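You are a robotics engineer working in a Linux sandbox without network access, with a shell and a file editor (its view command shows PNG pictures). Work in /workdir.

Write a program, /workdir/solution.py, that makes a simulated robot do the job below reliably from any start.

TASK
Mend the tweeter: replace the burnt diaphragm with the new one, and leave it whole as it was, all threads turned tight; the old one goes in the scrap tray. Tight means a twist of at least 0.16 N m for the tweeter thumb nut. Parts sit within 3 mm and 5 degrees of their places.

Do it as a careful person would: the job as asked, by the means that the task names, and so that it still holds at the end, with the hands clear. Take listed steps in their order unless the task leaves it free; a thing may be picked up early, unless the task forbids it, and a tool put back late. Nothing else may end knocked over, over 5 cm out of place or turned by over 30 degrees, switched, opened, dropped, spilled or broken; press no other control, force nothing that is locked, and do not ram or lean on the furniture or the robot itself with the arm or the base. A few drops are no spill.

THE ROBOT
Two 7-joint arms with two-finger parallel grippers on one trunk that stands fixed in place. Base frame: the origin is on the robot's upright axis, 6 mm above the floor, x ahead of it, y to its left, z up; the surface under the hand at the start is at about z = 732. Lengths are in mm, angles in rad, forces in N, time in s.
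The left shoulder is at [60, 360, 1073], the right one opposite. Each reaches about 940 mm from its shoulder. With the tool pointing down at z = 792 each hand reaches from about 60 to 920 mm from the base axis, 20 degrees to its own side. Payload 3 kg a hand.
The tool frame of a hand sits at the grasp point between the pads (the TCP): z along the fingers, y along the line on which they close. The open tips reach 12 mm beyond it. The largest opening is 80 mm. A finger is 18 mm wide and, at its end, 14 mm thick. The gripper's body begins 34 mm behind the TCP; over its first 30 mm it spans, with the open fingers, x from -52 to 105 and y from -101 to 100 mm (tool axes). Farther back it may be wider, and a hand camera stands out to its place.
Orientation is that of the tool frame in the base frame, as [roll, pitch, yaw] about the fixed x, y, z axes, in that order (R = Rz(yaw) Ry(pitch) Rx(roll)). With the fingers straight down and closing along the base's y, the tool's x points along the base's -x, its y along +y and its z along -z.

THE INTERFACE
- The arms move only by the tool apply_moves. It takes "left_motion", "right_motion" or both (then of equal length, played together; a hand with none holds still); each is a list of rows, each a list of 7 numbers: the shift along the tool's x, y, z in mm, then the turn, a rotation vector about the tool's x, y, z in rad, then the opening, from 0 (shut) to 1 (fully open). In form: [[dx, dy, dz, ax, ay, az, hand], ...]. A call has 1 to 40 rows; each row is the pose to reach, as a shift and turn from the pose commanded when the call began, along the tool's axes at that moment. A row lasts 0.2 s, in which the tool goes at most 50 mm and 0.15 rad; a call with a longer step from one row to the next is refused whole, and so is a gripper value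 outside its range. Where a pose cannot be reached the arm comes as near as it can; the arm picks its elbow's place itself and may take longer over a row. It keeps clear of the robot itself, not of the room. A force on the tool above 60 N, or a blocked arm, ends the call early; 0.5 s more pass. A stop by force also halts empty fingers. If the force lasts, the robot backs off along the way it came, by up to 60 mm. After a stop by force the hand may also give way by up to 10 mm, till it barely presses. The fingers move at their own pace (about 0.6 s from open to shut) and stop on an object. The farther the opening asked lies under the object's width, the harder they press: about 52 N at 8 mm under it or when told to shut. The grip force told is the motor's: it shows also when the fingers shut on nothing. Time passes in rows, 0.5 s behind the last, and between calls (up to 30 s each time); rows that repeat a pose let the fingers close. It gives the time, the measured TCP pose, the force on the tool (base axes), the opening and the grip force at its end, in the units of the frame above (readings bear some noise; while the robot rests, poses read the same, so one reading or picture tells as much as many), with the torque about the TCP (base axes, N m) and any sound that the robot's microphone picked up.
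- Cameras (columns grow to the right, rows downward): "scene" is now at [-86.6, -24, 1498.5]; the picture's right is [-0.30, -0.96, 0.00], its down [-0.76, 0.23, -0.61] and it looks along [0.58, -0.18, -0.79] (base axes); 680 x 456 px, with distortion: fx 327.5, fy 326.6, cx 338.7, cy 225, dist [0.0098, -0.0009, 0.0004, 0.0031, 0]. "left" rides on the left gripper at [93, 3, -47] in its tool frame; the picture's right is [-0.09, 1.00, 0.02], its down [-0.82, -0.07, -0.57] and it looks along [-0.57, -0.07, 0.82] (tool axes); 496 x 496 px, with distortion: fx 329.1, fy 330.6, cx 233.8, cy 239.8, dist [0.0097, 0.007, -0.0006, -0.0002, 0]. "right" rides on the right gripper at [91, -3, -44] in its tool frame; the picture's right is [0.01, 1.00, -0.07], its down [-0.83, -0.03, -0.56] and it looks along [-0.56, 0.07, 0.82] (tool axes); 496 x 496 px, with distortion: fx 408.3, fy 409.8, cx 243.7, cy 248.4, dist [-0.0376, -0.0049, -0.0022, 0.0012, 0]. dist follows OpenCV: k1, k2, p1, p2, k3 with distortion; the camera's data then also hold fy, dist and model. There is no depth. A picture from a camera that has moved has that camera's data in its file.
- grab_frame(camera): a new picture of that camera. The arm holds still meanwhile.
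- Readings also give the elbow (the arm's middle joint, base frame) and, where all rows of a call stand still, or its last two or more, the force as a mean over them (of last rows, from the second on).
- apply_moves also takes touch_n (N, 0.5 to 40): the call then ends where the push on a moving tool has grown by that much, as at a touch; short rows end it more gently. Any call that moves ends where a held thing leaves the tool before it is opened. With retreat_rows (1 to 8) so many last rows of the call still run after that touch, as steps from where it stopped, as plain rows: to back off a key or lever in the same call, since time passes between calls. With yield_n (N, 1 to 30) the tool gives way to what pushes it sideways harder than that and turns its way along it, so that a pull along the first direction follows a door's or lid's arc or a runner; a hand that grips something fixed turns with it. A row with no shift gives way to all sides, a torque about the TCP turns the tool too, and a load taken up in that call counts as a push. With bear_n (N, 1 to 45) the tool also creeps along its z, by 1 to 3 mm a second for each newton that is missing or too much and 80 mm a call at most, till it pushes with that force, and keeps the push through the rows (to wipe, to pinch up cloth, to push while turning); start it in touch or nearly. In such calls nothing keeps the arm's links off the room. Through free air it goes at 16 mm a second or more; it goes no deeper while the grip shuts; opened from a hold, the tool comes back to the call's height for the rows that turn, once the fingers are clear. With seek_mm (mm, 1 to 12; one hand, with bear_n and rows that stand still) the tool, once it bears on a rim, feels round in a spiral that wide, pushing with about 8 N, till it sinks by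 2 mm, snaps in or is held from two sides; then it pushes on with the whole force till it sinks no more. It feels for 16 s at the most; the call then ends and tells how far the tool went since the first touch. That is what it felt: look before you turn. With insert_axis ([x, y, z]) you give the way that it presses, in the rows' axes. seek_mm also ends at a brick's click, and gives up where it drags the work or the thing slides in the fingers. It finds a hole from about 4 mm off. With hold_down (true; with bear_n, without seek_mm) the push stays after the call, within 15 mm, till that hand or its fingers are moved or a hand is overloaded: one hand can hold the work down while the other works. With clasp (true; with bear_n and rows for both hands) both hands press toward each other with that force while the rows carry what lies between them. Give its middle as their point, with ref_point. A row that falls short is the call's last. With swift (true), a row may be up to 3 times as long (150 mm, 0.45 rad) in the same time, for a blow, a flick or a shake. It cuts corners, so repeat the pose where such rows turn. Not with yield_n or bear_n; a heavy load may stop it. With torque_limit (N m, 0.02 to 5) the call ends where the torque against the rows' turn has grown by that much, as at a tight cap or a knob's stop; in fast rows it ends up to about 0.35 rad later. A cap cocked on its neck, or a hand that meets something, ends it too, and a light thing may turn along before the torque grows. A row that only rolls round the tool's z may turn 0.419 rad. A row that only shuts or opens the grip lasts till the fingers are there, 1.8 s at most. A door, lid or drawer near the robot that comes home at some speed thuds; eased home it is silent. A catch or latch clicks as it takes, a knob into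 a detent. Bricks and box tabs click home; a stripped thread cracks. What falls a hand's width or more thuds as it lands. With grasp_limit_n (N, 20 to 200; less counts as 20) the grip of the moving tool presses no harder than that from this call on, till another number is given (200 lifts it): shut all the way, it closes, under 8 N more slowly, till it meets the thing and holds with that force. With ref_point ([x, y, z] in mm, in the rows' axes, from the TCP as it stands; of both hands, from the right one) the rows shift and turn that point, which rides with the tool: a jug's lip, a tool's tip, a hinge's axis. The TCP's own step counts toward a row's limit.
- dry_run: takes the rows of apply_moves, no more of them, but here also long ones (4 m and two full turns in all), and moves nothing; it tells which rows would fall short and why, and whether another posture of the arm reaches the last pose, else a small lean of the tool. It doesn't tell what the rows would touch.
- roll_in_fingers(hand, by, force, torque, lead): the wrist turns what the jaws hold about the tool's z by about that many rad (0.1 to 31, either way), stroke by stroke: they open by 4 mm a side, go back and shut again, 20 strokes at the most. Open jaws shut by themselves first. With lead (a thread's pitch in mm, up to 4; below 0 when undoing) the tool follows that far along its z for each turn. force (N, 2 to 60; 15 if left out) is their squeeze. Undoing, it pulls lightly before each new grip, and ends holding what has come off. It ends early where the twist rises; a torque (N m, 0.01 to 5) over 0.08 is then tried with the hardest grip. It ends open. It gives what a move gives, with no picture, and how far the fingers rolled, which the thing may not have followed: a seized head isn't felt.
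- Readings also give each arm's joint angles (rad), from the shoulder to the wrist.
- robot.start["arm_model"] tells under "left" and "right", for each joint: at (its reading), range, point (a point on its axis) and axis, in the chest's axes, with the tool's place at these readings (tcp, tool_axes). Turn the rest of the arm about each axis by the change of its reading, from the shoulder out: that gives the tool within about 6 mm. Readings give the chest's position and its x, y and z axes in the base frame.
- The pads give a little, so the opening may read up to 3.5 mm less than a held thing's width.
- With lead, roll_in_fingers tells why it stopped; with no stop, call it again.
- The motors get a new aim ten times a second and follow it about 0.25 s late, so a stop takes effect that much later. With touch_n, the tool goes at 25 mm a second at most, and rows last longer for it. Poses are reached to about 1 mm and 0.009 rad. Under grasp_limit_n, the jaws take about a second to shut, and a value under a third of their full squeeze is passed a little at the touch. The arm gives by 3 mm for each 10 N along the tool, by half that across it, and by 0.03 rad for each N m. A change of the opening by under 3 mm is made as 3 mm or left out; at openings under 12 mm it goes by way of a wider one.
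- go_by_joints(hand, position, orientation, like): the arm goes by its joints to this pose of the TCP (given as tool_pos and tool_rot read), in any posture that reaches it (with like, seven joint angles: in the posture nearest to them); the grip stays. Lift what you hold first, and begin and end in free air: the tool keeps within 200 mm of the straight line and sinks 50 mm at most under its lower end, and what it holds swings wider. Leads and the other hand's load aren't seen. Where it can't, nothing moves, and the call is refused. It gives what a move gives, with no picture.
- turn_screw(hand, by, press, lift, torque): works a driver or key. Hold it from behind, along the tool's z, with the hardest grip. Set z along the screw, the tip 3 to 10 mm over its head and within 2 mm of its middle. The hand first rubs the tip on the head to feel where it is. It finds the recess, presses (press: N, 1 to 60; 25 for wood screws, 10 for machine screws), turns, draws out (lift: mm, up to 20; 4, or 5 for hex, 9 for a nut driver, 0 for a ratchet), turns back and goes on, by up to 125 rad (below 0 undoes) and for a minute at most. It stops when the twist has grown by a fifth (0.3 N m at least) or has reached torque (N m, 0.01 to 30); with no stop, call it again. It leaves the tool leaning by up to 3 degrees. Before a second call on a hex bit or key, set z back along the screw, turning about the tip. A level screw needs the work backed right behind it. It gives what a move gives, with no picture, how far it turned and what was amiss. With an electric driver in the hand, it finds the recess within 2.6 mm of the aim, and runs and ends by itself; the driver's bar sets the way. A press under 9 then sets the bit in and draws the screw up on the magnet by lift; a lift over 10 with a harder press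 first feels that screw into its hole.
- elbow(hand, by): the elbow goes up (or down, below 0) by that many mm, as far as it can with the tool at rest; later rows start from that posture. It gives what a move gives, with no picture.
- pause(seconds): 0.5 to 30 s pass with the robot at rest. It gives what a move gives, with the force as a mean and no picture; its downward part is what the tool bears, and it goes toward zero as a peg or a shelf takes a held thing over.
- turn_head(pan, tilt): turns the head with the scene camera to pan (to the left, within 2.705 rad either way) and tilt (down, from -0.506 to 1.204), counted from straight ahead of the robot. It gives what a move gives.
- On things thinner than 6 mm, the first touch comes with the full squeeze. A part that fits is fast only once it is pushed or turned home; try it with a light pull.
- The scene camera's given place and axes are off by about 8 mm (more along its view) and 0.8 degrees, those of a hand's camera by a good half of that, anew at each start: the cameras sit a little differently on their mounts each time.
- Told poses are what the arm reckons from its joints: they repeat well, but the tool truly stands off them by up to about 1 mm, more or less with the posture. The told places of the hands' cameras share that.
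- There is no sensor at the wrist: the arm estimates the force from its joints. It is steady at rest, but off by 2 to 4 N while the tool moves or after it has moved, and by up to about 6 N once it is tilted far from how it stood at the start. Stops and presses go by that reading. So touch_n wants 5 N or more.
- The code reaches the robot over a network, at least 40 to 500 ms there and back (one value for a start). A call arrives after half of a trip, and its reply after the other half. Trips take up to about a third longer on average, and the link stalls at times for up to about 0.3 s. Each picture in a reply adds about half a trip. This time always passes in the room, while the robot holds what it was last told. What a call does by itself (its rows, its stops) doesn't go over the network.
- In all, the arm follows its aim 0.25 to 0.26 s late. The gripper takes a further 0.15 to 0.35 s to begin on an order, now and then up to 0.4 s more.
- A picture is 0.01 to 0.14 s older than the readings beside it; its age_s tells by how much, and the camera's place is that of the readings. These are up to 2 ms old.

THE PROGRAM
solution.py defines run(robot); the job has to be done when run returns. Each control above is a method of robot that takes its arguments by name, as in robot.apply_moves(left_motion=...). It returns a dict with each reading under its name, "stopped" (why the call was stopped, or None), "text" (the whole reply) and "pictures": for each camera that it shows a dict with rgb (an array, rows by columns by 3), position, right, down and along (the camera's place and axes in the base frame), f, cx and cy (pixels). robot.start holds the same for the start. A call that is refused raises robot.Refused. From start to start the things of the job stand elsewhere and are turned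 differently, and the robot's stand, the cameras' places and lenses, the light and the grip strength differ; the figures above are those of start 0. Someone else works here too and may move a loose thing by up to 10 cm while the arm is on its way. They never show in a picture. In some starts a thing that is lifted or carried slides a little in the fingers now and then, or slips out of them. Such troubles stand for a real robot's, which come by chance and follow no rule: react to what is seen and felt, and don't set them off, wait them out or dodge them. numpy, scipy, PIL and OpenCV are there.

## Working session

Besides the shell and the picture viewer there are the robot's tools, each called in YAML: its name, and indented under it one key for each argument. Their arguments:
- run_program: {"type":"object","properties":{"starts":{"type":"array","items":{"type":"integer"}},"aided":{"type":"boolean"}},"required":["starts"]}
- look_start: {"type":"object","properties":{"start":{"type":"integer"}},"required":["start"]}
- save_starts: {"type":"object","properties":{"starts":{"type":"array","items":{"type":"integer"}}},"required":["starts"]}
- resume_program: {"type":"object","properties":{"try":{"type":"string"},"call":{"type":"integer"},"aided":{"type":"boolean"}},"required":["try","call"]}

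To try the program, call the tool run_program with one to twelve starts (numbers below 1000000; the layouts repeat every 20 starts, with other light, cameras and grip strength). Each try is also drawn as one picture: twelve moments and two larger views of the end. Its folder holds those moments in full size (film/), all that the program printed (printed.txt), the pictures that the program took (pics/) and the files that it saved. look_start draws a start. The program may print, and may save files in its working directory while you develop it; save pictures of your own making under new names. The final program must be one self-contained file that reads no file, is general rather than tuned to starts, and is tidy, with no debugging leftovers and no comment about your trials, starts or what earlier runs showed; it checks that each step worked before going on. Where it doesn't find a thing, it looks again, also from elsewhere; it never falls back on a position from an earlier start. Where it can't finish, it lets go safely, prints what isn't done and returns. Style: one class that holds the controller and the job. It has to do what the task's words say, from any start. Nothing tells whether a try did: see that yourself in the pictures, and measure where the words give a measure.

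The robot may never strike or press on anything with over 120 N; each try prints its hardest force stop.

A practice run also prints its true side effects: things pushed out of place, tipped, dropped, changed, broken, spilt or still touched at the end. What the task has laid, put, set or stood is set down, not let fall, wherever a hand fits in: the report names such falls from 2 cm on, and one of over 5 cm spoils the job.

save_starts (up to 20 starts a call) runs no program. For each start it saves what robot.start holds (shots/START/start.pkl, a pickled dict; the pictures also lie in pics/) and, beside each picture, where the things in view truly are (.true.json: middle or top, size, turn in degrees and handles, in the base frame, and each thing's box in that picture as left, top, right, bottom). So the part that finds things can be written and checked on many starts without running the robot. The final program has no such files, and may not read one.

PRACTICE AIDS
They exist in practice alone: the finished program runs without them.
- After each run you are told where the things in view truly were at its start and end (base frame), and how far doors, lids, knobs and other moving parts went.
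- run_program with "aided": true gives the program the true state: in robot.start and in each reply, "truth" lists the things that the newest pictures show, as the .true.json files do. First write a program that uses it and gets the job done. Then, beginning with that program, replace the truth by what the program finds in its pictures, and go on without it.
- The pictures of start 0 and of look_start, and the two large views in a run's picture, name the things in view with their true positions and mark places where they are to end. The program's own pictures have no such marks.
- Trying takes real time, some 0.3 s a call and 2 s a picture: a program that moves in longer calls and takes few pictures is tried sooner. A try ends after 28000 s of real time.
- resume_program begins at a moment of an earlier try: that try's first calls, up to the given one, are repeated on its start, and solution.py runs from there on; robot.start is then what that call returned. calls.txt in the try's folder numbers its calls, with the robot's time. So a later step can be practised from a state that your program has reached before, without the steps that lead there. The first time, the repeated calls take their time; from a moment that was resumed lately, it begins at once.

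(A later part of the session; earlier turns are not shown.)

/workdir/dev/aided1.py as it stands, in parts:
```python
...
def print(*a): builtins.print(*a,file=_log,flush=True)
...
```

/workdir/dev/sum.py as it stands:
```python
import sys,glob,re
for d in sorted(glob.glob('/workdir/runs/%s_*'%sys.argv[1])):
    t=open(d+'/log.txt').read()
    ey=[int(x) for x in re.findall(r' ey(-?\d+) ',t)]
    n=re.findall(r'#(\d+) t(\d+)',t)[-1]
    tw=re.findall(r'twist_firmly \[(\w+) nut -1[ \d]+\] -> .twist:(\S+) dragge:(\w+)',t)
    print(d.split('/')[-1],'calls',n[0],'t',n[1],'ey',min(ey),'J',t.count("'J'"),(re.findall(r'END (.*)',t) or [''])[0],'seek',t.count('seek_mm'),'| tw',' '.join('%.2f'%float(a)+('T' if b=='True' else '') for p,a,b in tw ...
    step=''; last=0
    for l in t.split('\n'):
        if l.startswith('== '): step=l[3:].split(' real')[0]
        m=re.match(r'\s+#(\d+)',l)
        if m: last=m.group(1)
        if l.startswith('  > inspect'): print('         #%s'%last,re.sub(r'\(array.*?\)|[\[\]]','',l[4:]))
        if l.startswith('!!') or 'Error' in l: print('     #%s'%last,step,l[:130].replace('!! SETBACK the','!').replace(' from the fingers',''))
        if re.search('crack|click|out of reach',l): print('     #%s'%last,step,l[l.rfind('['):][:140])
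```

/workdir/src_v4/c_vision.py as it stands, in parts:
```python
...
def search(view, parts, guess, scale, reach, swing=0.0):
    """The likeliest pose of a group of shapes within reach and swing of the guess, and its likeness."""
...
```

run_program:
  starts: [120,121,124,125,127,130,131,133,134,135,137,139]
  aided: true

```text
start 120: the program ran to its end; ended at 1053 s after 549 calls; force stops 0; side effects: none; picture: runs/028_start120/film.png
truly, at the start (base frame, mm): horn tweeter magnet middle [576.0, -28.0, 760.0], turned -132.0 degrees; throat cover middle [576.0, -28.0, 792.0], turned -132.0 degrees; new diaphragm middle [364.0, -278.0, 740.0], turned 142.0 degrees; tweeter thumb nut middle [607.0, 6.0, 791.0], turned -151.0 degrees; tweeter thumb nut middle [546.0, -63.0, 791.0], turned -149.0 degrees; burnt diaphragm middle [576.0, -28.0, 777.0], turned -132.0 degrees; scrap top [510.0, -276.0, 736.0], turned 33.0 degrees; yellow plug middle [474.0, 194.0, 738.0], turned -95.0 degrees; level meter middle [633.0, 237.0, 759.0], turned -100.0 degrees; scrap tray middle [510.0, -276.0, 743.0], turned 33.0 degrees; yellow patch lead middle [401.0, 261.0, 735.0]; yellow plug middle [507.0, 288.0, 738.0], turned -103.0 degrees; leaflet middle [795.0, -40.0, 856.0], turned -91.0 degrees; green plug middle [443.0, 342.0, 738.0], turned -112.0 degrees; green plug middle [475.0, 391.0, 738.0], turned -108.0 degrees
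truly, at the end (base frame, mm): horn tweeter magnet middle [578.0, -26.0, 760.0], turned -137.0 degrees; throat cover middle [579.0, -26.0, 792.0], turned -137.0 degrees; new diaphragm middle [579.0, -26.0, 777.0], turned 125.0 degrees; tweeter thumb nut middle [612.0, 6.0, 790.0], turned -146.0 degrees; tweeter thumb nut middle [545.0, -57.0, 790.0], turned -143.0 degrees; burnt diaphragm middle [508.0, -280.0, 744.0], turned -99.0 degrees; scrap top [511.0, -275.0, 736.0], turned 33.0 degrees; leaflet middle [795.0, -40.0, 856.0], turned -91.0 degrees; yellow plug middle [474.0, 194.0, 738.0], turned -95.0 degrees; level meter middle [633.0, 237.0, 759.0], turned -100.0 degrees; scrap tray middle [511.0, -275.0, 743.0], turned 33.0 degrees; green plug middle [443.0, 342.0, 738.0], turned -112.0 degrees; green patch lead middle [372.0, 399.0, 735.0]; green plug middle [475.0, 391.0, 738.0], turned -108.0 degrees; orange plug middle [490.0, 473.0, 739.0], turned -54.0 degrees; yellow patch lead middle [401.0, 261.0, 735.0]
The first nut is tight, at 0.41 N m.
The second nut is tight, at 0.37 N m.
The tweeter is mended.

start 121: the program ran to its end; ended at 1152 s after 551 calls; force stops 0; side effects: none; picture: runs/028_start121/film.png
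truly, at the start (base frame, mm): horn tweeter magnet middle [575.0, 2.0, 765.0], turned -21.0 degrees; throat cover middle [575.0, 2.0, 794.0], turned -21.0 degrees; new diaphragm middle [433.0, -252.0, 746.0], turned -179.0 degrees; tweeter thumb nut middle [536.0, 17.0, 792.0], turned -21.0 degrees; tweeter thumb nut middle [615.0, -13.0, 792.0], turned -21.0 degrees; scrap top [639.0, -273.0, 742.0], turned 68.0 degrees; level meter middle [695.0, 175.0, 765.0], turned -82.0 degrees; scrap tray middle [639.0, -273.0, 750.0], turned 68.0 degrees; yellow plug middle [556.0, 249.0, 745.0], turned -98.0 degrees; yellow plug middle [557.0, 192.0, 745.0], turned -61.0 degrees; green plug middle [552.0, 326.0, 745.0], turned -93.0 degrees; dummy load middle [698.0, 391.0, 765.0], turned -91.0 degrees; green plug middle [553.0, 380.0, 745.0], turned -94.0 degrees; yellow patch lead middle [466.0, 213.0, 741.0]; orange plug middle [539.0, 411.0, 746.0], turned -90.0 degrees; green patch lead middle [460.0, 358.0, 741.0]
truly, at the end (base frame, mm): horn tweeter magnet middle [578.0, 1.0, 765.0], turned -21.0 degrees; throat cover middle [578.0, 1.0, 794.0], turned -21.0 degrees; new diaphragm middle [578.0, 0.0, 780.0], turned -66.0 degrees; tweeter thumb nut middle [539.0, 16.0, 792.0], turned -80.0 degrees; tweeter thumb nut middle [618.0, -14.0, 792.0], turned -136.0 degrees; burnt diaphragm middle [640.0, -267.0, 750.0], turned -157.0 degrees; scrap top [639.0, -273.0, 742.0], turned 68.0 degrees; level meter middle [695.0, 175.0, 765.0], turned -82.0 degrees; yellow plug middle [557.0, 192.0, 745.0], turned -61.0 degrees; yellow patch lead middle [466.0, 213.0, 741.0]; yellow plug middle [556.0, 249.0, 745.0], turned -98.0 degrees; leaflet middle [851.0, -175.0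, 876.0], turned -82.0 degrees; green patch lead middle [460.0, 358.0, 741.0]; scrap tray middle [639.0, -273.0, 750.0], turned 68.0 degrees; orange plug middle [539.0, 411.0, 746.0], turned -90.0 degrees; green plug middle [553.0, 380.0, 745.0], turned -94.0 degrees
Trying again, as the new diaphragm is no longer where it was.
The first nut is tight, at 0.52 N m.
The second nut is tight, at 0.42 N m.
The tweeter is mended.

start 124: the program ran to its end; ended at 931 s after 544 calls; force stops 0; side effects: none; picture: runs/028_start124/film.png
truly, at the start (base frame, mm): horn tweeter magnet middle [595.0, -81.0, 777.0], turned -163.0 degrees; throat cover middle [595.0, -81.0, 811.0], turned -163.0 degrees; new diaphragm middle [468.0, -440.0, 756.0], turned 157.0 degrees; tweeter thumb nut middle [642.0, -67.0, 810.0], turned -129.0 degrees; tweeter thumb nut middle [549.0, -95.0, 809.0], turned 116.0 degrees; burnt diaphragm middle [595.0, -81.0, 794.0], turned -163.0 degrees; scrap top [628.0, -261.0, 751.0], turned 138.0 degrees; scrap tray middle [628.0, -261.0, 758.0], turned 138.0 degrees; level meter middle [715.0, 95.0, 773.0], turned -99.0 degrees; leaflet middle [852.0, -206.0, 885.0], turned -101.0 degrees; yellow plug middle [563.0, 155.0, 753.0], turned -80.0 degrees; yellow plug middle [555.0, 194.0, 753.0], turned -78.0 degrees; dummy load middle [721.0, 292.0, 773.0], turned -105.0 degrees; green plug middle [560.0, 234.0, 753.0], turned -125.0 degrees; yellow patch lead middle [469.0, 153.0, 750.0]; green plug middle [573.0, 298.0, 753.0], turned -108.0 degrees
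truly, at the end (base frame, mm): horn tweeter magnet middle [603.0, -82.0, 777.0], turned -164.0 degrees; throat cover middle [604.0, -82.0, 811.0], turned -165.0 degrees; new diaphragm middle [603.0, -82.0, 794.0], turned -106.0 degrees; tweeter thumb nut middle [650.0, -69.0, 808.0], turned -47.0 degrees; tweeter thumb nut middle [556.0, -95.0, 808.0], turned -49.0 degrees; burnt diaphragm middle [628.0, -259.0, 759.0], turned -87.0 degrees; scrap top [628.0, -261.0, 751.0], turned 138.0 degrees; scrap tray middle [628.0, -261.0, 758.0], turned 138.0 degrees; level meter middle [715.0, 95.0, 773.0], turned -99.0 degrees; leaflet middle [852.0, -206.0, 885.0], turned -101.0 degrees; yellow plug middle [563.0, 155.0, 753.0], turned -80.0 degrees; yellow patch lead middle [469.0, 153.0, 750.0]; yellow plug middle [555.0, 194.0, 753.0], turned -78.0 degrees; green patch lead middle [481.0, 298.0, 750.0]; orange plug middle [590.0, 370.0, 754.0], turned -97.0 degrees; green plug middle [573.0, 298.0, 753.0], turned -108.0 degrees
Trying again, as the new diaphragm slipped from the fingers.
The first nut is tight, at 0.32 N m.
The second nut is tight, at 0.38 N m.
The tweeter is mended.

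start 125: the program ran to its end; ended at 1252 s after 591 calls; force stops 0; side effects: none; picture: runs/028_start125/film.png
truly, at the start (base frame, mm): horn tweeter magnet middle [566.0, -134.0, 771.0], turned -122.0 degrees; throat cover middle [566.0, -134.0, 800.0], turned -122.0 degrees; new diaphragm middle [405.0, -353.0, 752.0], turned 105.0 degrees; tweeter thumb nut middle [589.0, -97.0, 798.0], turned -122.0 degrees; tweeter thumb nut middle [544.0, -170.0, 798.0], turned -122.0 degrees; burnt diaphragm middle [566.0, -134.0, 786.0], turned -122.0 degrees; scrap top [581.0, -300.0, 748.0], turned -82.0 degrees; yellow plug middle [493.0, 145.0, 751.0], turned -80.0 degrees; level meter middle [670.0, 210.0, 772.0], turned -79.0 degrees; leaflet middle [850.0, -90.0, 877.0], turned -79.0 degrees; yellow patch lead middle [390.0, 166.0, 747.0]; yellow plug middle [461.0, 248.0, 751.0], turned -57.0 degrees; scrap tray middle [581.0, -300.0, 756.0], turned -82.0 degrees; green plug middle [476.0, 302.0, 751.0], turned -94.0 degrees; green plug middle [490.0, 331.0, 751.0], turned -116.0 degrees
truly, at the end (base frame, mm): horn tweeter magnet middle [564.0, -130.0, 771.0], turned -127.0 degrees; throat cover middle [565.0, -129.0, 800.0], turned -127.0 degrees; new diaphragm middle [564.0, -130.0, 786.0], turned 113.0 degrees; tweeter thumb nut middle [590.0, -96.0, 798.0], turned 100.0 degrees; tweeter thumb nut middle [539.0, -164.0, 798.0], turned -138.0 degrees; burnt diaphragm middle [584.0, -296.0, 756.0], turned -127.0 degrees; scrap top [581.0, -300.0, 748.0], turned -82.0 degrees; scrap tray middle [581.0, -300.0, 756.0], turned -82.0 degrees; leaflet middle [850.0, -90.0, 877.0], turned -79.0 degrees; green patch lead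 middle [402.0, 347.0, 748.0]; orange plug middle [471.0, 408.0, 752.0], turned -79.0 degrees; green plug middle [490.0, 331.0, 751.0], turned -116.0 degrees; green plug middle [476.0, 302.0, 751.0], turned -94.0 degrees; yellow plug middle [493.0, 145.0, 751.0], turned -80.0 degrees; yellow plug middle [461.0, 248.0, 751.0], turned -57.0 degrees; blue plug middle [463.0, 549.0, 752.0], turned -76.0 degrees
The first nut is tight, at 0.27 N m.
Trying again, as the second nut is no longer where it was.
The second nut is tight, at 0.40 N m.
The tweeter is mended.

start 127: the program ran to its end; ended at 978 s after 506 calls; force stops 0; side effects: none; picture: runs/028_start127/film.png
truly, at the start (base frame, mm): horn tweeter magnet middle [523.0, -145.0, 771.0], turned -123.0 degrees; throat cover middle [523.0, -145.0, 800.0], turned -123.0 degrees; new diaphragm middle [687.0, -74.0, 752.0], turned 129.0 degrees; tweeter thumb nut middle [546.0, -109.0, 798.0], turned -123.0 degrees; tweeter thumb nut middle [500.0, -180.0, 798.0], turned 51.0 degrees; burnt diaphragm middle [523.0, -145.0, 786.0], turned -123.0 degrees; scrap top [708.0, -278.0, 748.0], turned -145.0 degrees; yellow patch lead middle [524.0, 134.0, 748.0]; yellow plug middle [588.0, 184.0, 752.0], turned -40.0 degrees; yellow plug middle [618.0, 160.0, 751.0], turned -77.0 degrees; scrap tray middle [708.0, -278.0, 755.0], turned -145.0 degrees; green plug middle [617.0, 244.0, 751.0], turned -89.0 degrees; green patch lead middle [529.0, 269.0, 748.0]; green plug middle [624.0, 270.0, 751.0], turned -102.0 degrees; level meter middle [777.0, 151.0, 771.0], turned -68.0 degrees; orange plug middle [580.0, 370.0, 752.0], turned -66.0 degrees
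truly, at the end (base frame, mm): horn tweeter magnet middle [530.0, -138.0, 771.0], turned -129.0 degrees; throat cover middle [530.0, -138.0, 800.0], turned -129.0 degrees; new diaphragm middle [529.0, -138.0, 786.0], turned 163.0 degrees; tweeter thumb nut middle [556.0, -105.0, 798.0], turned -141.0 degrees; tweeter thumb nut middle [503.0, -171.0, 798.0], turned 40.0 degrees; burnt diaphragm middle [707.0, -279.0, 756.0], turned -99.0 degrees; scrap top [708.0, -278.0, 748.0], turned -145.0 degrees; scrap tray middle [708.0, -278.0, 755.0], turned -145.0 degrees; yellow patch lead middle [524.0, 134.0, 748.0]; yellow plug middle [618.0, 160.0, 751.0], turned -77.0 degrees; orange plug middle [580.0, 370.0, 752.0], turned -66.0 degrees; green patch lead middle [529.0, 269.0, 748.0]; yellow plug middle [588.0, 184.0, 752.0], turned -40.0 degrees; blue plug middle [576.0, 525.0, 752.0], turned -57.0 degrees; green plug middle [624.0, 270.0, 751.0], turned -102.0 degrees; green plug middle [617.0, 244.0, 751.0], turned -89.0 degrees
The first nut is tight, at 0.47 N m.
The second nut is tight, at 0.56 N m.
The tweeter is mended.

start 130: the program ran to its end; ended at 1003 s after 495 calls; force stops 0; side effects: none; picture: runs/028_start130/film.png
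truly, at the start (base frame, mm): horn tweeter magnet middle [695.0, -64.0, 771.0], turned -113.0 degrees; throat cover middle [695.0, -64.0, 804.0], turned -113.0 degrees; new diaphragm middle [568.0, -108.0, 750.0], turned -10.0 degrees; tweeter thumb nut middle [714.0, -21.0, 802.0], turned 113.0 degrees; tweeter thumb nut middle [676.0, -108.0, 802.0], turned -113.0 degrees; scrap top [548.0, -376.0, 746.0], turned 116.0 degrees; scrap tray middle [548.0, -376.0, 753.0], turned 116.0 degrees; yellow patch lead middle [512.0, 227.0, 745.0]; yellow plug middle [610.0, 184.0, 749.0], turned -98.0 degrees; yellow plug middle [602.0, 258.0, 749.0], turned -92.0 degrees; green patch lead middle [568.0, 342.0, 745.0]; green plug middle [662.0, 312.0, 749.0], turned -91.0 degrees; level meter middle [801.0, 196.0, 770.0], turned -134.0 degrees
truly, at the end (base frame, mm): horn tweeter magnet middle [698.0, -59.0, 771.0], turned -114.0 degrees; throat cover middle [698.0, -59.0, 804.0], turned -114.0 degrees; new diaphragm middle [698.0, -59.0, 788.0], turned 11.0 degrees; tweeter thumb nut middle [717.0, -16.0, 802.0], turned 144.0 degrees; tweeter thumb nut middle [678.0, -103.0, 802.0], turned -175.0 degrees; burnt diaphragm middle [549.0, -376.0, 754.0], turned 159.0 degrees; scrap top [549.0, -376.0, 746.0], turned 116.0 degrees; leaflet middle [958.0, -108.0, 882.0], turned -88.0 degrees; level meter middle [801.0, 196.0, 770.0], turned -134.0 degrees; yellow plug middle [610.0, 184.0, 749.0], turned -98.0 degrees; green patch lead middle [568.0, 342.0, 745.0]; yellow patch lead middle [512.0, 227.0, 745.0]; orange plug middle [608.0, 427.0, 750.0], turned -78.0 degrees; yellow plug middle [602.0, 258.0, 749.0], turned -92.0 degrees; scrap tray middle [549.0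, -376.0, 753.0], turned 116.0 degrees; green plug middle [663.0, 368.0, 749.0], turned -91.0 degrees
The first nut is tight, at 0.45 N m.
The second nut is tight, at 0.44 N m.
The tweeter is mended.

start 131: the program ran to its end; ended at 962 s after 517 calls; force stops 0; side effects: none; picture: runs/028_start131/film.png
truly, at the start (base frame, mm): horn tweeter magnet middle [572.0, -91.0, 775.0], turned -107.0 degrees; throat cover middle [572.0, -91.0, 807.0], turned -107.0 degrees; new diaphragm middle [452.0, -388.0, 755.0], turned -163.0 degrees; tweeter thumb nut middle [585.0, -47.0, 805.0], turned -107.0 degrees; tweeter thumb nut middle [559.0, -135.0, 805.0], turned -107.0 degrees; scrap top [638.0, -284.0, 751.0], turned -85.0 degrees; yellow patch lead middle [509.0, 170.0, 750.0]; scrap tray middle [638.0, -284.0, 757.0], turned -85.0 degrees; yellow plug middle [601.0, 105.0, 753.0], turned -113.0 degrees; green patch lead middle [484.0, 281.0, 750.0]; yellow plug middle [596.0, 218.0, 753.0], turned -95.0 degrees; level meter middle [695.0, 133.0, 773.0], turned -108.0 degrees; green plug middle [589.0, 293.0, 753.0], turned -60.0 degrees; green plug middle [551.0, 326.0, 753.0], turned -91.0 degrees
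truly, at the end (base frame, mm): horn tweeter magnet middle [569.0, -86.0, 775.0], turned -114.0 degrees; throat cover middle [570.0, -85.0, 807.0], turned -113.0 degrees; new diaphragm middle [570.0, -86.0, 791.0], turned -127.0 degrees; tweeter thumb nut middle [588.0, -44.0, 805.0], turned 60.0 degrees; tweeter thumb nut middle [551.0, -128.0, 805.0], turned 65.0 degrees; burnt diaphragm middle [636.0, -289.0, 759.0], turned -131.0 degrees; scrap top [638.0, -284.0, 751.0], turned -85.0 degrees; yellow plug middle [601.0, 105.0, 753.0], turned -113.0 degrees; scrap tray middle [638.0, -284.0, 757.0], turned -85.0 degrees; level meter middle [695.0, 133.0, 773.0], turned -108.0 degrees; yellow patch lead middle [509.0, 170.0, 750.0]; orange plug middle [530.0, 381.0, 754.0], turned -53.0 degrees; green patch lead middle [484.0, 281.0, 750.0]; leaflet middle [864.0, -274.0, 889.0], turned -101.0 degrees; blue plug middle [515.0, 486.0, 754.0], turned -86.0 degrees; green plug middle [551.0, 326.0, 753.0], turned -91.0 degrees
The first nut is tight, at 0.45 N m.
The second nut is tight, at 0.24 N m.
The tweeter is mended.

start 133: the program ran to its end; ended at 934 s after 557 calls; force stops 0; side effects: none; picture: runs/028_start133/film.png
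truly, at the start (base frame, mm): horn tweeter magnet middle [539.0, -63.0, 759.0], turned -107.0 degrees; throat cover middle [539.0, -63.0, 788.0], turned -107.0 degrees; new diaphragm middle [586.0, -425.0, 740.0], turned 174.0 degrees; tweeter thumb nut middle [551.0, -22.0, 786.0], turned -107.0 degrees; tweeter thumb nut middle [527.0, -104.0, 786.0], turned -107.0 degrees; scrap top [688.0, -193.0, 736.0], turned -105.0 degrees; level meter middle [729.0, 169.0, 758.0], turned -108.0 degrees; yellow plug middle [615.0, 148.0, 739.0], turned -89.0 degrees; yellow plug middle [602.0, 234.0, 739.0], turned -81.0 degrees; yellow patch lead middle [517.0, 182.0, 735.0]; green plug middle [605.0, 281.0, 739.0], turned -91.0 degrees; green plug middle [607.0, 337.0, 739.0], turned -91.0 degrees; green patch lead middle [514.0, 311.0, 735.0]; dummy load middle [729.0, 370.0, 758.0], turned -91.0 degrees; scrap tray middle [688.0, -193.0, 743.0], turned -105.0 degrees; orange plug middle [567.0, 399.0, 740.0], turned -65.0 degrees
truly, at the end (base frame, mm): horn tweeter magnet middle [550.0, -61.0, 759.0], turned -114.0 degrees; throat cover middle [550.0, -61.0, 788.0], turned -114.0 degrees; new diaphragm middle [551.0, -61.0, 774.0], turned -29.0 degrees; tweeter thumb nut middle [568.0, -22.0, 786.0], turned -109.0 degrees; tweeter thumb nut middle [533.0, -100.0, 786.0], turned -152.0 degrees; burnt diaphragm middle [688.0, -196.0, 744.0], turned -149.0 degrees; scrap top [688.0, -193.0, 736.0], turned -105.0 degrees; scrap tray middle [688.0, -193.0, 743.0], turned -105.0 degrees; yellow plug middle [615.0, 148.0, 739.0], turned -89.0 degrees; yellow patch lead middle [517.0, 182.0, 735.0]; level meter middle [729.0, 169.0, 758.0], turned -108.0 degrees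; yellow plug middle [602.0, 234.0, 739.0], turned -81.0 degrees; green patch lead middle [514.0, 311.0, 735.0]; orange plug middle [567.0, 399.0, 740.0], turned -65.0 degrees; green plug middle [605.0, 281.0, 739.0], turned -91.0 degrees; green plug middle [607.0, 337.0, 739.0], turned -91.0 degrees
The first nut is tight, at 0.36 N m.
Trying again, as the second nut is no longer where it was.
The second nut is tight, at 0.34 N m.
The tweeter is mended.

start 134: the program ran to its end; ended at 955 s after 490 calls; force stops 0; side effects: none; picture: runs/028_start134/film.png
truly, at the start (base frame, mm): horn tweeter magnet middle [632.0, -250.0, 762.0], turned -116.0 degrees; throat cover middle [632.0, -250.0, 794.0], turned -116.0 degrees; new diaphragm middle [539.0, -429.0, 741.0], turned -132.0 degrees; tweeter thumb nut middle [653.0, -208.0, 794.0], turned -17.0 degrees; tweeter thumb nut middle [612.0, -291.0, 793.0], turned 153.0 degrees; scrap top [697.0, -385.0, 737.0], turned -82.0 degrees; yellow patch lead middle [577.0, 89.0, 736.0]; yellow plug middle [665.0, 40.0, 739.0], turned -89.0 degrees; yellow plug middle [665.0, 158.0, 739.0], turned -67.0 degrees; green plug middle [680.0, 212.0, 739.0], turned -85.0 degrees; green patch lead middle [609.0, 261.0, 736.0]; level meter middle [824.0, 67.0, 757.0], turned -62.0 degrees
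truly, at the end (base frame, mm): horn tweeter magnet middle [637.0, -246.0, 762.0], turned -125.0 degrees; throat cover middle [636.0, -246.0, 794.0], turned -125.0 degrees; new diaphragm middle [637.0, -246.0, 778.0], turned -107.0 degrees; tweeter thumb nut middle [663.0, -207.0, 792.0], turned -11.0 degrees; tweeter thumb nut middle [610.0, -284.0, 792.0], turned 119.0 degrees; burnt diaphragm middle [696.0, -388.0, 745.0], turned -127.0 degrees; scrap top [697.0, -385.0, 737.0], turned -82.0 degrees; scrap tray middle [697.0, -385.0, 744.0], turned -82.0 degrees; leaflet middle [938.0, -272.0, 866.0], turned -86.0 degrees; yellow plug middle [665.0, 40.0, 739.0], turned -89.0 degrees; yellow patch lead middle [577.0, 89.0, 736.0]; level meter middle [824.0, 67.0, 757.0], turned -62.0 degrees; green patch lead middle [609.0, 261.0, 736.0]
Trying again, as the first nut is no longer where it was.
The first nut is tight, at 0.42 N m.
The second nut is tight, at 0.52 N m.
The tweeter is mended.

start 135: the program ran to its end; ended at 1103 s after 520 calls; force stops 0; side effects: none; picture: runs/028_start135/film.png
truly, at the start (base frame, mm): horn tweeter magnet middle [652.0, -3.0, 760.0], turned -138.0 degrees; throat cover middle [652.0, -3.0, 793.0], turned -138.0 degrees; new diaphragm middle [630.0, -410.0, 739.0], turned -156.0 degrees; tweeter thumb nut middle [687.0, 28.0, 791.0], turned -138.0 degrees; tweeter thumb nut middle [617.0, -35.0, 792.0], turned -9.0 degrees; burnt diaphragm middle [652.0, -3.0, 777.0], turned -138.0 degrees; scrap top [730.0, -258.0, 735.0], turned -130.0 degrees; yellow plug middle [659.0, 191.0, 737.0], turned -142.0 degrees; level meter middle [793.0, 196.0, 757.0], turned -108.0 degrees; green plug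 middle [659.0, 287.0, 737.0], turned -60.0 degrees; yellow patch lead middle [605.0, 285.0, 735.0]; yellow plug middle [706.0, 289.0, 737.0], turned -120.0 degrees; green patch lead middle [571.0, 295.0, 734.0]; scrap tray middle [730.0, -258.0, 742.0], turned -130.0 degrees; green plug middle [655.0, 360.0, 737.0], turned -64.0 degrees; dummy load middle [782.0, 383.0, 757.0], turned -88.0 degrees
truly, at the end (base frame, mm): horn tweeter magnet middle [655.0, -2.0, 760.0], turned -144.0 degrees; throat cover middle [655.0, -2.0, 793.0], turned -145.0 degrees; new diaphragm middle [655.0, -2.0, 777.0], turned -46.0 degrees; tweeter thumb nut middle [694.0, 26.0, 791.0], turned 128.0 degrees; tweeter thumb nut middle [617.0, -29.0, 791.0], turned 84.0 degrees; burnt diaphragm middle [727.0, -260.0, 743.0], turned -87.0 degrees; scrap top [730.0, -258.0, 735.0], turned -130.0 degrees; yellow plug middle [659.0, 191.0, 737.0], turned -142.0 degrees; level meter middle [793.0, 196.0, 757.0], turned -108.0 degrees; scrap tray middle [730.0, -258.0, 742.0], turned -130.0 degrees; leaflet middle [978.0, -55.0, 855.0], turned -89.0 degrees; green plug middle [659.0, 287.0, 737.0], turned -60.0 degrees; yellow patch lead middle [605.0, 285.0, 735.0]; yellow plug middle [706.0, 289.0, 737.0], turned -120.0 degrees; green patch lead middle [571.0, 295.0, 734.0]; orange plug middle [634.0, 422.0, 738.0], turned -112.0 degrees
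The first nut is tight, at 0.27 N m.
The second nut is tight, at 0.57 N m.
The tweeter is mended.

start 137: the program ran to its end; ended at 1147 s after 559 calls; force stops 0; side effects: none; picture: runs/028_start137/film.png
truly, at the start (base frame, mm): horn tweeter magnet middle [731.0, -113.0, 761.0], turned -74.0 degrees; throat cover middle [731.0, -113.0, 790.0], turned -74.0 degrees; new diaphragm middle [541.0, -164.0, 742.0], turned 70.0 degrees; tweeter thumb nut middle [719.0, -73.0, 788.0], turned -74.0 degrees; tweeter thumb nut middle [742.0, -153.0, 790.0], turned -107.0 degrees; scrap top [553.0, -311.0, 739.0], turned 97.0 degrees; yellow plug middle [584.0, 187.0, 742.0], turned -73.0 degrees; yellow patch lead middle [488.0, 178.0, 738.0]; yellow plug middle [572.0, 222.0, 742.0], turned -71.0 degrees; level meter middle [719.0, 209.0, 762.0], turned -98.0 degrees; green patch lead middle [483.0, 315.0, 738.0]; green plug middle [572.0, 331.0, 742.0], turned -45.0 degrees; scrap tray middle [553.0, -311.0, 745.0], turned 97.0 degrees; green plug middle [559.0, 381.0, 742.0], turned -66.0 degrees; dummy load middle [682.0, 401.0, 762.0], turned -84.0 degrees; orange plug middle [564.0, 442.0, 743.0], turned -87.0 degrees
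truly, at the end (base frame, mm): horn tweeter magnet middle [736.0, -110.0, 761.0], turned -74.0 degrees; throat cover middle [736.0, -110.0, 790.0], turned -74.0 degrees; new diaphragm middle [736.0, -110.0, 776.0], turned 144.0 degrees; tweeter thumb nut middle [724.0, -69.0, 788.0], turned 95.0 degrees; tweeter thumb nut middle [747.0, -150.0, 788.0], turned -70.0 degrees; burnt diaphragm middle [551.0, -308.0, 746.0], turned -127.0 degrees; scrap top [553.0, -311.0, 739.0], turned 97.0 degrees; leaflet middle [933.0, -133.0, 860.0], turned -86.0 degrees; scrap tray middle [553.0, -311.0, 745.0], turned 97.0 degrees; green patch lead middle [483.0, 315.0, 738.0]; level meter middle [719.0, 209.0, 762.0], turned -98.0 degrees; green plug middle [559.0, 381.0, 742.0], turned -66.0 degrees; orange plug middle [564.0, 442.0, 743.0], turned -87.0 degrees; green plug middle [572.0, 331.0, 742.0], turned -45.0 degrees; yellow plug middle [584.0, 187.0, 742.0], turned -73.0 degrees; blue plug middle [526.0, 564.0, 743.0], turned -65.0 degrees
Trying again, as the new diaphragm slipped from the fingers.
The first nut is tight, at 0.47 N m.
The second nut is tight, at 0.31 N m.
The tweeter is mended.

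start 139: the program ran to its end; ended at 967 s after 470 calls; force stops 0; side effects: none; picture: runs/028_start139/film.png
truly, at the start (base frame, mm): horn tweeter magnet middle [663.0, 71.0, 768.0], turned -122.0 degrees; throat cover middle [662.0, 71.0, 799.0], turned -122.0 degrees; new diaphragm middle [674.0, -86.0, 748.0], turned -134.0 degrees; tweeter thumb nut middle [686.0, 108.0, 798.0], turned -75.0 degrees; tweeter thumb nut middle [639.0, 33.0, 797.0], turned -122.0 degrees; scrap top [511.0, -49.0, 745.0], turned 18.0 degrees; yellow plug middle [550.0, 263.0, 747.0], turned -114.0 degrees; yellow patch lead middle [468.0, 328.0, 745.0]; yellow plug middle [560.0, 331.0, 747.0], turned -112.0 degrees; green patch lead middle [505.0, 380.0, 744.0]; green plug middle [607.0, 378.0, 747.0], turned -77.0 degrees; green plug middle [580.0, 434.0, 747.0], turned -75.0 degrees; level meter middle [730.0, 299.0, 766.0], turned -113.0 degrees; scrap tray middle [511.0, -49.0, 752.0], turned 18.0 degrees; orange plug middle [544.0, 534.0, 748.0], turned -59.0 degrees; dummy load middle [679.0, 493.0, 766.0], turned -84.0 degrees
truly, at the end (base frame, mm): horn tweeter magnet middle [661.0, 76.0, 768.0], turned -128.0 degrees; throat cover middle [661.0, 76.0, 799.0], turned -128.0 degrees; new diaphragm middle [661.0, 76.0, 784.0], turned 158.0 degrees; tweeter thumb nut middle [688.0, 111.0, 797.0], turned -17.0 degrees; tweeter thumb nut middle [634.0, 41.0, 797.0], turned 138.0 degrees; burnt diaphragm middle [511.0, -56.0, 753.0], turned -115.0 degrees; scrap top [511.0, -49.0, 745.0], turned 18.0 degrees; leaflet middle [915.0, 2.0, 865.0], turned -94.0 degrees; scrap tray middle [511.0, -49.0, 752.0], turned 18.0 degrees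; level meter middle [730.0, 299.0, 766.0], turned -113.0 degrees; yellow plug middle [550.0, 263.0, 747.0], turned -114.0 degrees; yellow plug middle [560.0, 331.0, 747.0], turned -112.0 degrees; yellow patch lead middle [468.0, 328.0, 745.0]; green patch lead middle [505.0, 380.0, 744.0]; green plug middle [607.0, 378.0, 747.0], turned -77.0 degrees; green plug middle [580.0, 434.0, 747.0], turned -75.0 degrees
The first nut is tight, at 0.38 N m.
The second nut is tight, at 0.41 N m.
The tweeter is mended.
```

```bash
cd /workdir/dev && python sum.py 028; grep -n -B12 -A4 "slipped" ../runs/028_start137/log.txt | cut -c1-170 | head -30; grep "TRUE.*new" ../runs/028_start137/log.txt | tail -3;  grep "TRUE.*new" ../runs/028_start124/log.txt | tail -3; df -h /workdir | tail -1
```

```text
028_start120 calls 549 t 1053 ey -363 J 12 real 1904 cpu 91 seek 0 | tw -0.00 -0.02 -0.00 0.02 0.05 0.07 0.39 0.39 0.42 -0.02 0.05 0.01 0.02 -0.03 0.32 0.40 0.34
028_start121 calls 551 t 1152 ey -370 J 13 real 1808 cpu 90 seek 0 | tw -0.13 0.06 0.10 -0.00 -0.01 0.35 0.52 -0.00 0.08 0.02 0.15 0.32 0.42
     #205 reach [new diaphragm] ! new diaphragm is no longer where it was
         #217 inspect new diaphragm -> True , '(435.5 -324.2 739.2 y180.0 t0.2)')
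028_start124 calls 544 t 931 ey -401 J 9 real 1552 cpu 89 seek 0 | tw 0.04 0.07 0.26 -0.00 -0.07 0.26 0.17 0.47 0.22 0.31 0.04 0.16 0.14 -0.06 0.10 0.41 0.25 0.51
     #191 reach [new diaphragm] ! new diaphragm slipped
         #201 inspect new diaphragm -> True , '(467.0 -441.0 748.7 y120.2 t0.6)')
028_start125 calls 591 t 1252 ey -367 J 10 real 1898 cpu 93 seek 0 | tw -0.02 0.10 -0.01 0.13 0.05 0.06 -0.00 0.42 0.27 0.26 0.04 -0.00 0.17 0.10 0.10 -0.00 0.21 0.40
     #396 reach [second nut] ! second nut is no longer where it was
         #406 inspect second nut -> True , '(604.3 -15.3 751.7 y-117.2 t78.3)')
         #450 inspect second nut -> True , '(438.9 -261.6 745.4 y60.0 t0.7)')
028_start127 calls 506 t 978 ey -358 J 9 real 1570 cpu 86 seek 0 | tw 0.03 0.02 0.05 0.04 -0.01 0.24 0.47 0.07 -0.17 0.08 0.03 -0.01 0.14 0.32 0.56
028_start130 calls 495 t 1003 ey -360 J 6 real 1580 cpu 84 seek 0 | tw 0.10 -0.00 -0.06 -0.12 0.38 0.45 0.01 -0.04 -0.10 0.15 0.02 0.57 0.34 0.54
028_start131 calls 517 t 962 ey -370 J 3 real 1655 cpu 86 seek 0 | tw -0.00 0.05 0.01 -0.04 0.02 0.21 0.45 0.01 0.07 0.03 0.05 0.06 0.43 0.17 0.31
028_start133 calls 557 t 934 ey -358 J 10 real 1578 cpu 89 seek 0 | tw 0.13 -0.05 0.10 0.02 0.25 0.19T 0.53T 0.10 0.21 -0.04 -0.02 0.12 0.15 0.36 0.29T 0.38T
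     #373 reach [second nut] ! second nut is no longer where it was
         #386 inspect second nut -> True , '(647.5 23.2 732.9 y-179.8 t0.8)')
028_start134 calls 490 t 955 ey -395 J 9 real 1539 cpu 83 seek 0 | tw -0.13 0.09 0.28 0.33 0.50 0.02 -0.02 0.09 0.22 0.52
     #244 reach [first nut] ! first nut is no longer where it was
         #254 inspect first nut -> True , '(520.1 -5.7 733.3 y120.0 t0.5)')
028_start135 calls 520 t 1102 ey -361 J 5 real 1878 cpu 83 seek 0 | tw 0.18 0.19 0.20 0.25 0.20 0.08 0.12 0.15 0.00 0.21 0.33 0.20 0.17 0.07 0.03 -0.22 0.03 -0.17 0.41 0.57
028_start137 calls 559 t 1146 ey -355 J 4 real 1970 cpu 94 seek 0 | tw -0.00 0.18 0.02 0.01 0.02 0.11 0.35 0.47 0.02 -0.04 0.01 0.11 0.18 0.29 0.32 0.29
     #194 reach [new diaphragm] ! new diaphragm slipped
         #206 inspect new diaphragm -> True , '(564.3 -148.4 735.7 y120.1 t0.5)')
028_start139 calls 470 t 967 ey -347 J 4 real 1515 cpu 77 seek 0 | tw 0.03 -0.00 -0.23 0.51 0.36 0.40 0.06 0.01 0.08 0.47 0.38 0.43
360-  > see_loose [new diaphragm] -> (541.0 -164.0 735.5 y0.0 t0.0) 
361-    #189 t456 13 {'touch_n': 8} (540.7 -163.1 751.8 y60.0 t0.2) F [-0.1, 0.4, -1.3] Mz -0.02 g 64.1 0.1 ey-268 j0.4/-0.7  
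362-    #190 t458 2 {'grasp_limit_n': 25} (540.7 -163.1 752.1 y60.0 t0.2) F [-0.1, 0.3, -1.3] Mz -0.02 g 48.4 23.5 ey-268 j0.4/-0.7  
363-        TRUE new[541 -163 735 y70 t0]
364-    #191 pic right
365-    #192 t460 3  (540.5 -163.3 757.1 y60.0 t0.2) F [-0.6, 0.0, -1.7] Mz -0.17 g 48.4 23.2 ey-269 j0.4/-0.7  
366-        TRUE new[541 -163 740 y70 t0]
367-    #193 t462 5  (541.0 -163.5 855.2 y60.0 t0.2) F [0.5, 0.9, -0.9] Mz -0.1 g 48.4 23.6 ey-295 j0.4/-0.7  
368-        TRUE new[541 -164 838 y70 t0]
369-  > lift [new diaphragm] -> None {name:new diaphragm gap:48.400 scale:1.017 pose:(0.1 0.1 -17.5 y-60.0 t0.2)}
370-    #194 t463 5  (649.4 -134.0 854.5 y87.3 t0.2) F [0.0, -0.4, 0.0] Mz 0.02 g 37.1 0.1 ey-285 j0.3/-1.1 stopped in row 5 (right hand): the held thing left the tool; t
371-        TRUE new[564 -148 735 y98 t0]
372:!! SETBACK the new diaphragm slipped from the fingers
373-    #195 t465 2  (649.4 -134.1 854.4 y87.4 t0.2) F [-0.4, -0.1, 0.2] Mz 0.02 g 46.1 0.1 ey-285 j0.3/-1.1  
374-    #196 t466 2  (649.4 -134.1 893.0 y87.4 t0.2) F [-1.3, 1.7, -0.9] Mz -0.08 g 46.1 0.1 ey-290 j0.3/-1.1  
375-== put_on [new diaphragm] real 650
376-== take [new diaphragm] real 650
        TRUE new[737 -110 768 y144 t0]
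        TRUE new[737 -110 768 y143 t0] nut[725 -70 774 y95 t0] [747 -150 774 y-70 t0]
        TRUE cov[736 -110 768 y-74 t0] new[736 -110 768 y144 t0] nut[724 -69 774 y95 t0] [747 -150 774 y-70 t0]
        TRUE new[602 -82 786 y-107 t0] nut[648 -69 792 y-48 t0] [554 -94 793 y74 t0]
        TRUE cov[603 -82 786 y-165 t0] new[602 -82 786 y-106 t0] nut[649 -69 792 y-48 t0] [555 -95 792 y44 t0]
        TRUE mag[603 -82 747 y-164 t0] cov[603 -82 786 y-164 t0] new[603 -82 786 y-106 t0] nut[649 -69 792 y-47 t0] [556 -95 792 y-43 t0]
/dev/vda        252G   17G   65G  21% /
```

```bash
cd /workdir/runs && python - <<'E'
import re
t=open('028_start135/log.txt').read().split('== screw_on [first nut]')[1].split('== screw_on [second nut]')[0].split('\n')
i0=[i for i,l in enumerate(t) if 'twist_firmly' in l]
out=[]
for l in t[i0[0]-30:]:
    m=re.search(r'#(\d+) t\d+ (\d+).*?\(\S+ \S+ (\S+) y(\S+) .*F \[(.*?)\] Mz (\S+) g (\S+) (\S+)',l)
    if m: out.append('\n#%s r%s z%s y%s Fz%s Mz %s g%s'%(m[1],m[2],m[3],m[4],m[5].split(',')[2],m[6],m[8]))
    m=re.search(r'nut\[(.*?)\] \[(.*?)\]',l)
    if m: out.append(' | '+m[1]+' / '+m[2])
    m=re.search(r'RISE (\S+)',l)
    if m: out.append(' rise '+m[1])
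    if 'twist_firmly' in l: out.append('   <<< '+l.split('->')[1])
print(''.join(out)[-4500:])
E
```

```text
t0 / 583 -280 731 y96 t0 rise 1.74
#299 r5 z808.5 y55.4 Fz 22.4 Mz 0.32 g50.9 | 689 29 776 y86 t0 / 583 -280 731 y96 t0 rise 1.82
#301 r3 z809.1 y54.9 Fz -2.2 Mz 0.12 g0.1 | 689 29 776 y85 t0 / 583 -280 731 y96 t0   <<<  {twist:0.200 dragge:False} 
#302 r4 z809.1 y85.7 Fz -0.7 Mz 0.15 g51.1
#303 r2 z809.1 y85.7 Fz 9.9 Mz 0.14 g51.4
#304 r2 z808.7 y85.7 Fz 23.3 Mz 0.17 g51.0
#305 r5 z808.5 y70.5 Fz 20.2 Mz 0.15 g50.9 | 689 29 776 y70 t0 / 583 -280 731 y96 t0 rise 1.65
#307 r5 z808.4 y55.3 Fz 20.5 Mz 0.13 g50.9 | 689 29 776 y55 t0 / 583 -280 731 y96 t0 rise 1.73
#309 r5 z808.3 y39.8 Fz 22.0 Mz 0.11 g50.8 | 689 29 776 y40 t0 / 583 -280 731 y96 t0 rise 1.49
#311 r5 z808.2 y24.6 Fz 23.4 Mz 0.28 g50.9 | 689 29 776 y24 t0 / 583 -280 731 y96 t0 rise 1.42
#313 r3 z808.8 y24.5 Fz -0.5 Mz 0.03 g0.0   <<<  {twist:0.250 dragge:False} 
#314 r5 z808.6 y85.1 Fz -1.4 Mz 0.04 g51.2
#315 r2 z808.6 y85.0 Fz 7.0 Mz 0.03 g50.9
#316 r2 z808.5 y85.0 Fz 21.0 Mz 0.0 g50.7
#317 r5 z808.3 y69.7 Fz 20.1 Mz 0.27 g51.3 | 690 30 776 y9 t0 / 583 -280 731 y96 t0 rise 1.46
#319 r3 z809.3 y69.7 Fz -2.3 Mz 0.07 g0.1 | 690 29 776 y9 t0 / 583 -280 731 y96 t0   <<<  {twist:0.200 dragge:False} 
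#320 r3 z808.6 y85.7 Fz -2.2 Mz 0.18 g50.7 | 690 30 776 y9 t0 / 583 -280 731 y96 t0
#321 r2 z808.6 y85.7 Fz 7.9 Mz 0.17 g51.4
#322 r2 z808.3 y85.6 Fz 21.3 Mz 0.22 g50.8
#323 r5 z808.2 y70.3 Fz 23.3 Mz 0.07 g50.6 | 690 30 776 y-6 t0 / 583 -280 731 y96 t0 rise 1.40
#325 r5 z808.1 y54.9 Fz 21.2 Mz 0.22 g51.2 | 690 30 776 y-21 t0 / 583 -280 731 y96 t0 rise 1.39
#327 r3 z808.3 y54.9 Fz -2.7 Mz 0.14 g0.1   <<<  {twist:0.080 dragge:False} 
#328 r4 z809.6 y85.2 Fz -0.8 Mz 0.2 g50.6
#329 r2 z809.6 y85.1 Fz 9.3 Mz 0.2 g51.5
#330 r2 z808.7 y85.1 Fz 21.7 Mz 0.17 g51.3
#331 r5 z808.4 y70.1 Fz 21.8 Mz 0.17 g51.0 | 690 30 776 y-36 t0 / 583 -280 731 y96 t0 rise 1.31
#333 r5 z808.3 y55.1 Fz 20.6 Mz 0.27 g50.7 | 690 30 775 y-50 t0 / 583 -280 731 y96 t0 rise 1.40
#335 r3 z809.1 y54.7 Fz -2.6 Mz 0.15 g0.0 | 690 30 775 y-51 t0 / 583 -280 731 y96 t0   <<<  {twist:0.120 dragge:False} 
#336 r4 z809.5 y85.5 Fz -0.5 Mz 0.21 g51.0
#337 r2 z809.5 y85.5 Fz 10.1 Mz 0.21 g50.3
#338 r2 z808.1 y85.4 Fz 23.1 Mz 0.22 g50.9
#339 r5 z807.9 y70.1 Fz 23.6 Mz 0.25 g50.9 | 690 30 775 y-66 t0 / 583 -280 731 y96 t0 rise 1.23
#341 r5 z807.8 y54.9 Fz 19.3 Mz 0.24 g50.8 | 690 30 775 y-81 t0 / 583 -280 731 y96 t0 rise 1.27
#343 r5 z807.8 y39.5 Fz 20.4 Mz 0.19 g51.0 | 690 30 775 y-96 t0 / 583 -280 731 y96 t0 rise 1.08
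#345 r5 z807.9 y24.4 Fz 18.9 Mz 0.08 g50.8 | 690 30 775 y-111 t0 / 583 -280 731 y96 t0 rise 1.00
#347 r5 z807.9 y9.1 Fz 19.9 Mz 0.1 g50.8 | 690 30 775 y-127 t0 / 583 -280 731 y96 t0 rise 0.85
#349 r5 z807.8 y-6.5 Fz 21.4 Mz 0.24 g50.9 | 690 30 775 y-142 t0 / 583 -280 731 y96 t0 rise 0.54
#351 r3 z809.2 y-6.5 Fz -2.4 Mz 0.09 g0.0   <<<  {twist:0.150 dragge:False} 
#352 r6 z807.1 y85.3 Fz -1.2 Mz 0.25 g51.4
#353 r2 z807.0 y85.2 Fz 6.2 Mz 0.24 g51.1
#354 r2 z806.8 y85.2 Fz 20.5 Mz 0.23 g51.5 | 690 30 775 y-141 t0 / 583 -280 731 y96 t0
#355 r5 z805.7 y70.2 Fz 19.0 Mz 0.17 g50.9 | 690 30 775 y-155 t0 / 583 -280 731 y96 t0 rise 0.95
#357 r5 z805.2 y54.9 Fz 19.2 Mz 0.2 g51.2 | 690 30 775 y-170 t0 / 583 -280 731 y96 t0 rise 1.00
#359 r5 z804.9 y39.5 Fz 17.7 Mz 0.14 g51.0 | 690 30 775 y174 t0 / 583 -280 731 y96 t0 rise 0.78
#361 r5 z804.6 y24.4 Fz 14.1 Mz 0.12 g51.1 | 690 30 775 y159 t0 / 583 -280 731 y96 t0 rise 0.77
#363 r5 z803.4 y9.9 Fz 11.3 Mz 0.78 g51.5 | 690 30 775 y147 t0 / 583 -280 731 y96 t0 rise 0.64
#365 r3 z808.1 y8.7 Fz -0.7 Mz 0.22 g0.1 | 693 26 775 y143 t0 / 583 -280 731 y96 t0   <<<  {twist:0 dragge:False} 
#366 r6 z808.1 y84.8 Fz -1.2 Mz 0.16 g50.5
#367 r2 z808.1 y84.9 Fz 7.0 Mz 0.12 g51.3
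#368 r2 z808.0 y84.9 Fz 17.5 Mz 0.11 g51.0
#369 r5 z807.7 y70.0 Fz 16.1 Mz 0.28 g51.1 | 693 26 775 y136 t0 / 583 -280 731 y96 t0 rise 0.72
#371 r3 z808.0 y69.6 Fz -0.3 Mz 0.07 g0.0   <<<  {twist:0.210 dragge:False} 
#372 r3 z807.8 y83.0 Fz -1.4 Mz 0.17 g50.7
#373 r2 z807.7 y83.1 Fz 8.5 Mz 0.17 g51.2
#374 r2 z807.7 y82.9 Fz 17.0 Mz 0.37 g50.9
#375 r5 z807.8 y68.0 Fz 15.8 Mz 0.59 g50.3 | 693 26 775 y129 t0 / 583 -280 731 y96 t0 rise 1.00
#377 r3 z807.7 y67.6 Fz -2.2 Mz 0.26 g0.1   <<<  {twist:0.330 dragge:False} 
#378 r3 z808.7 y82.2 Fz -2.5 Mz 0.18 g51.2
#379 r2 z808.7 y82.2 Fz 9.0 Mz 0.32 g51.5
#380 r2 z808.7 y82.2 Fz 16.8 Mz 0.25 g51.0
#381 r5 z807.6 y67.2 Fz 15.5 Mz 0.31 g51.2 | 693 26 775 y128 t0 / 583 -280 731 y96 t0 rise 1.00
#383 r3 z808.7 y66.8 Fz -1.9 Mz 0.11 g0.1   <<<  {twist:0.200 dragge:False} 
```

```bash
cd /workdir/dev && cat > tw3.py <<'E'
import re,glob,sys,numpy as np
free=[];tight=[];per=[]
for f in sorted(glob.glob('../runs/%s_*/log.txt'%sys.argv[1])):
    T=open(f).read()
    for nm in ('first','second'):
        parts=T.split('== screw_on [%s nut]'%nm)
        if len(parts)<2: continue
        t=parts[-1].split('== screw_on')[0].split('== finish')[0].split('\n')
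        rel=None;cum=0;rec=[];hand=None;nuts=None;mag=None
        m=re.findall(r'(?:mag|cov)\[\S+ \S+ \S+ y(-?\d+)','== screw_on'.join(parts[:-1])); mag=int(m[-1]) if m else 0
        for l in t:
            m=re.search(r'#(\d+) t\d+ (\d+).*?\((\S+) (\S+) (\S+) y',l)
            if m: hand=np.array([float(m[3]),float(m[4])])
            if 'TRUE' in l:
                m=re.search(r'(?:mag|cov)\[\S+ \S+ \S+ y(-?\d+)',l)
                if m: mag=int(m[1])
                m=re.search(r'nut(\[.*\])',l)
                if m: nuts=[[int(x) for x in a] for a in re.findall(r'\[(-?\d+) (-?\d+) (\d+) y(-?\d+)',m[1].split('old')[0].split('new')[0].split('tray')[0])]
                if nuts and hand is not None:
                    n=min(nuts,key=lambda a:np.hypot(*(hand-a[:2])))
                    if np.hypot(*(hand-n[:2]))<10:
                        r=n[3]-mag
                        if rel is not None: cum+=(r-rel+180)%360-180
                        rel=r
            m=re.search(r'twist_firmly \[\w+ nut -1 \d\] -> \{twist:(\S+) dragge:(\w+)',l)
            if m: rec.append((cum,float(m[1]),m[2][0],m[1]=='0'))
        if not rec: continue
        rem=[c-rec[-1][0] for c,*_ in rec]
        fr=[r[1] for r,x in zip(rec,rem) if x>50 and not r[3]]; free+=fr; per.append(fr)
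        if '-v' in sys.argv: print(f[8:-8],nm[:3],' '.join('%d:%.2f%s'%(x,r[1],'T'*(r[2]=='T')) for r,x in zip(rec,rem)))
free=np.array(free); print(len(free),free.mean(),free.std(),np.sort(free)[-12:])
pairs=np.array([(a,b) for p in per for a,b in zip(p,p[1:])]); print(np.corrcoef(pairs.T)[0,1])
E
python tw3.py '02[578]'; python tw3.py 028 -v
```

```text
299 0.03311036789297658 0.08481747780579324 [0.2  0.2  0.21 0.22 0.22 0.22 0.25 0.25 0.26 0.28 0.31 0.35]
0.150517630552395
028_start120 fir 429:-0.00 339:-0.02 249:-0.00 159:0.02 70:0.05 25:0.07 2:0.39 1:0.39 0:0.42
028_start120 sec 424:-0.02 334:0.05 244:0.01 153:0.02 64:-0.03 8:0.32 6:0.40 0:0.34
028_start121 fir 414:-0.13 323:0.06 233:0.10 142:-0.00 53:-0.01 2:0.35 0:0.52
028_start121 sec 310:-0.00 217:0.08 120:0.02 28:0.15 3:0.32 0:0.42
028_start124 fir 332:0.04 243:0.07 168:0.26 136:-0.00 106:-0.07 13:0.26 4:0.17 0:0.47
028_start124 sec 438:0.22 406:0.31 374:0.04 276:0.16 215:0.14 123:-0.06 93:0.10 6:0.41 5:0.25 0:0.51
028_start125 fir 365:-0.02 274:0.10 229:-0.01 198:0.13 167:0.05 135:0.06 43:-0.00 13:0.42 3:0.27 0:0.26
028_start125 sec 368:0.04 279:-0.00 203:0.17 157:0.10 68:0.10 38:-0.00 10:0.21 0:0.40
028_start127 fir 350:0.03 257:0.02 226:0.05 195:0.04 104:-0.01 13:0.24 0:0.47
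028_start127 sec 444:0.07 353:-0.17 259:0.08 167:0.03 75:-0.01 29:0.14 14:0.32 0:0.56
028_start130 fir 278:0.10 188:-0.00 112:-0.06 20:-0.12 6:0.38 0:0.45
028_start130 sec 470:0.01 377:-0.04 285:-0.10 192:0.15 99:0.02 7:0.57 1:0.34 0:0.54
028_start131 fir 395:-0.00 306:0.05 216:0.01 125:-0.04 34:0.02 7:0.21 0:0.45
028_start131 sec 390:0.01 300:0.07 210:0.03 119:0.05 29:0.06 5:0.43 0:0.17 0:0.31
028_start133 fir 324:0.13 234:-0.05 145:0.10 100:0.02 11:0.25 5:0.19T 0:0.53T
028_start133 sec 425:0.10 333:0.21 304:-0.04 272:-0.02 183:0.12 92:0.15 7:0.36 1:0.29T 0:0.38T
028_start134 fir 189:-0.13 97:0.09 8:0.28 3:0.33 0:0.50
028_start134 sec 264:0.02 173:-0.02 84:0.09 11:0.22 0:0.52
028_start135 fir 360:0.18 345:0.19 314:0.20 253:0.25 238:0.20 208:0.08 178:0.12 87:0.15 15:0.00 7:0.21 0:0.33 0:0.20
028_start135 sec 386:0.17 356:0.07 294:0.03 202:-0.22 181:0.03 94:-0.17 11:0.41 0:0.57
028_start137 fir 473:-0.00 383:0.18 294:0.02 203:0.01 114:0.02 23:0.11 1:0.35 0:0.47
028_start137 sec 370:0.02 280:-0.04 190:0.01 100:0.11 12:0.18 1:0.29 0:0.32 0:0.29
028_start139 fir 251:0.03 160:-0.00 69:-0.23 5:0.51 3:0.36 0:0.40
028_start139 sec 243:0.06 152:0.01 61:0.08 7:0.47 3:0.38 0:0.43
111 0.0436936936936937 0.09220939671808609 [0.17 0.17 0.18 0.18 0.19 0.2  0.2  0.21 0.22 0.25 0.26 0.31]
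0.19712995170193987
```

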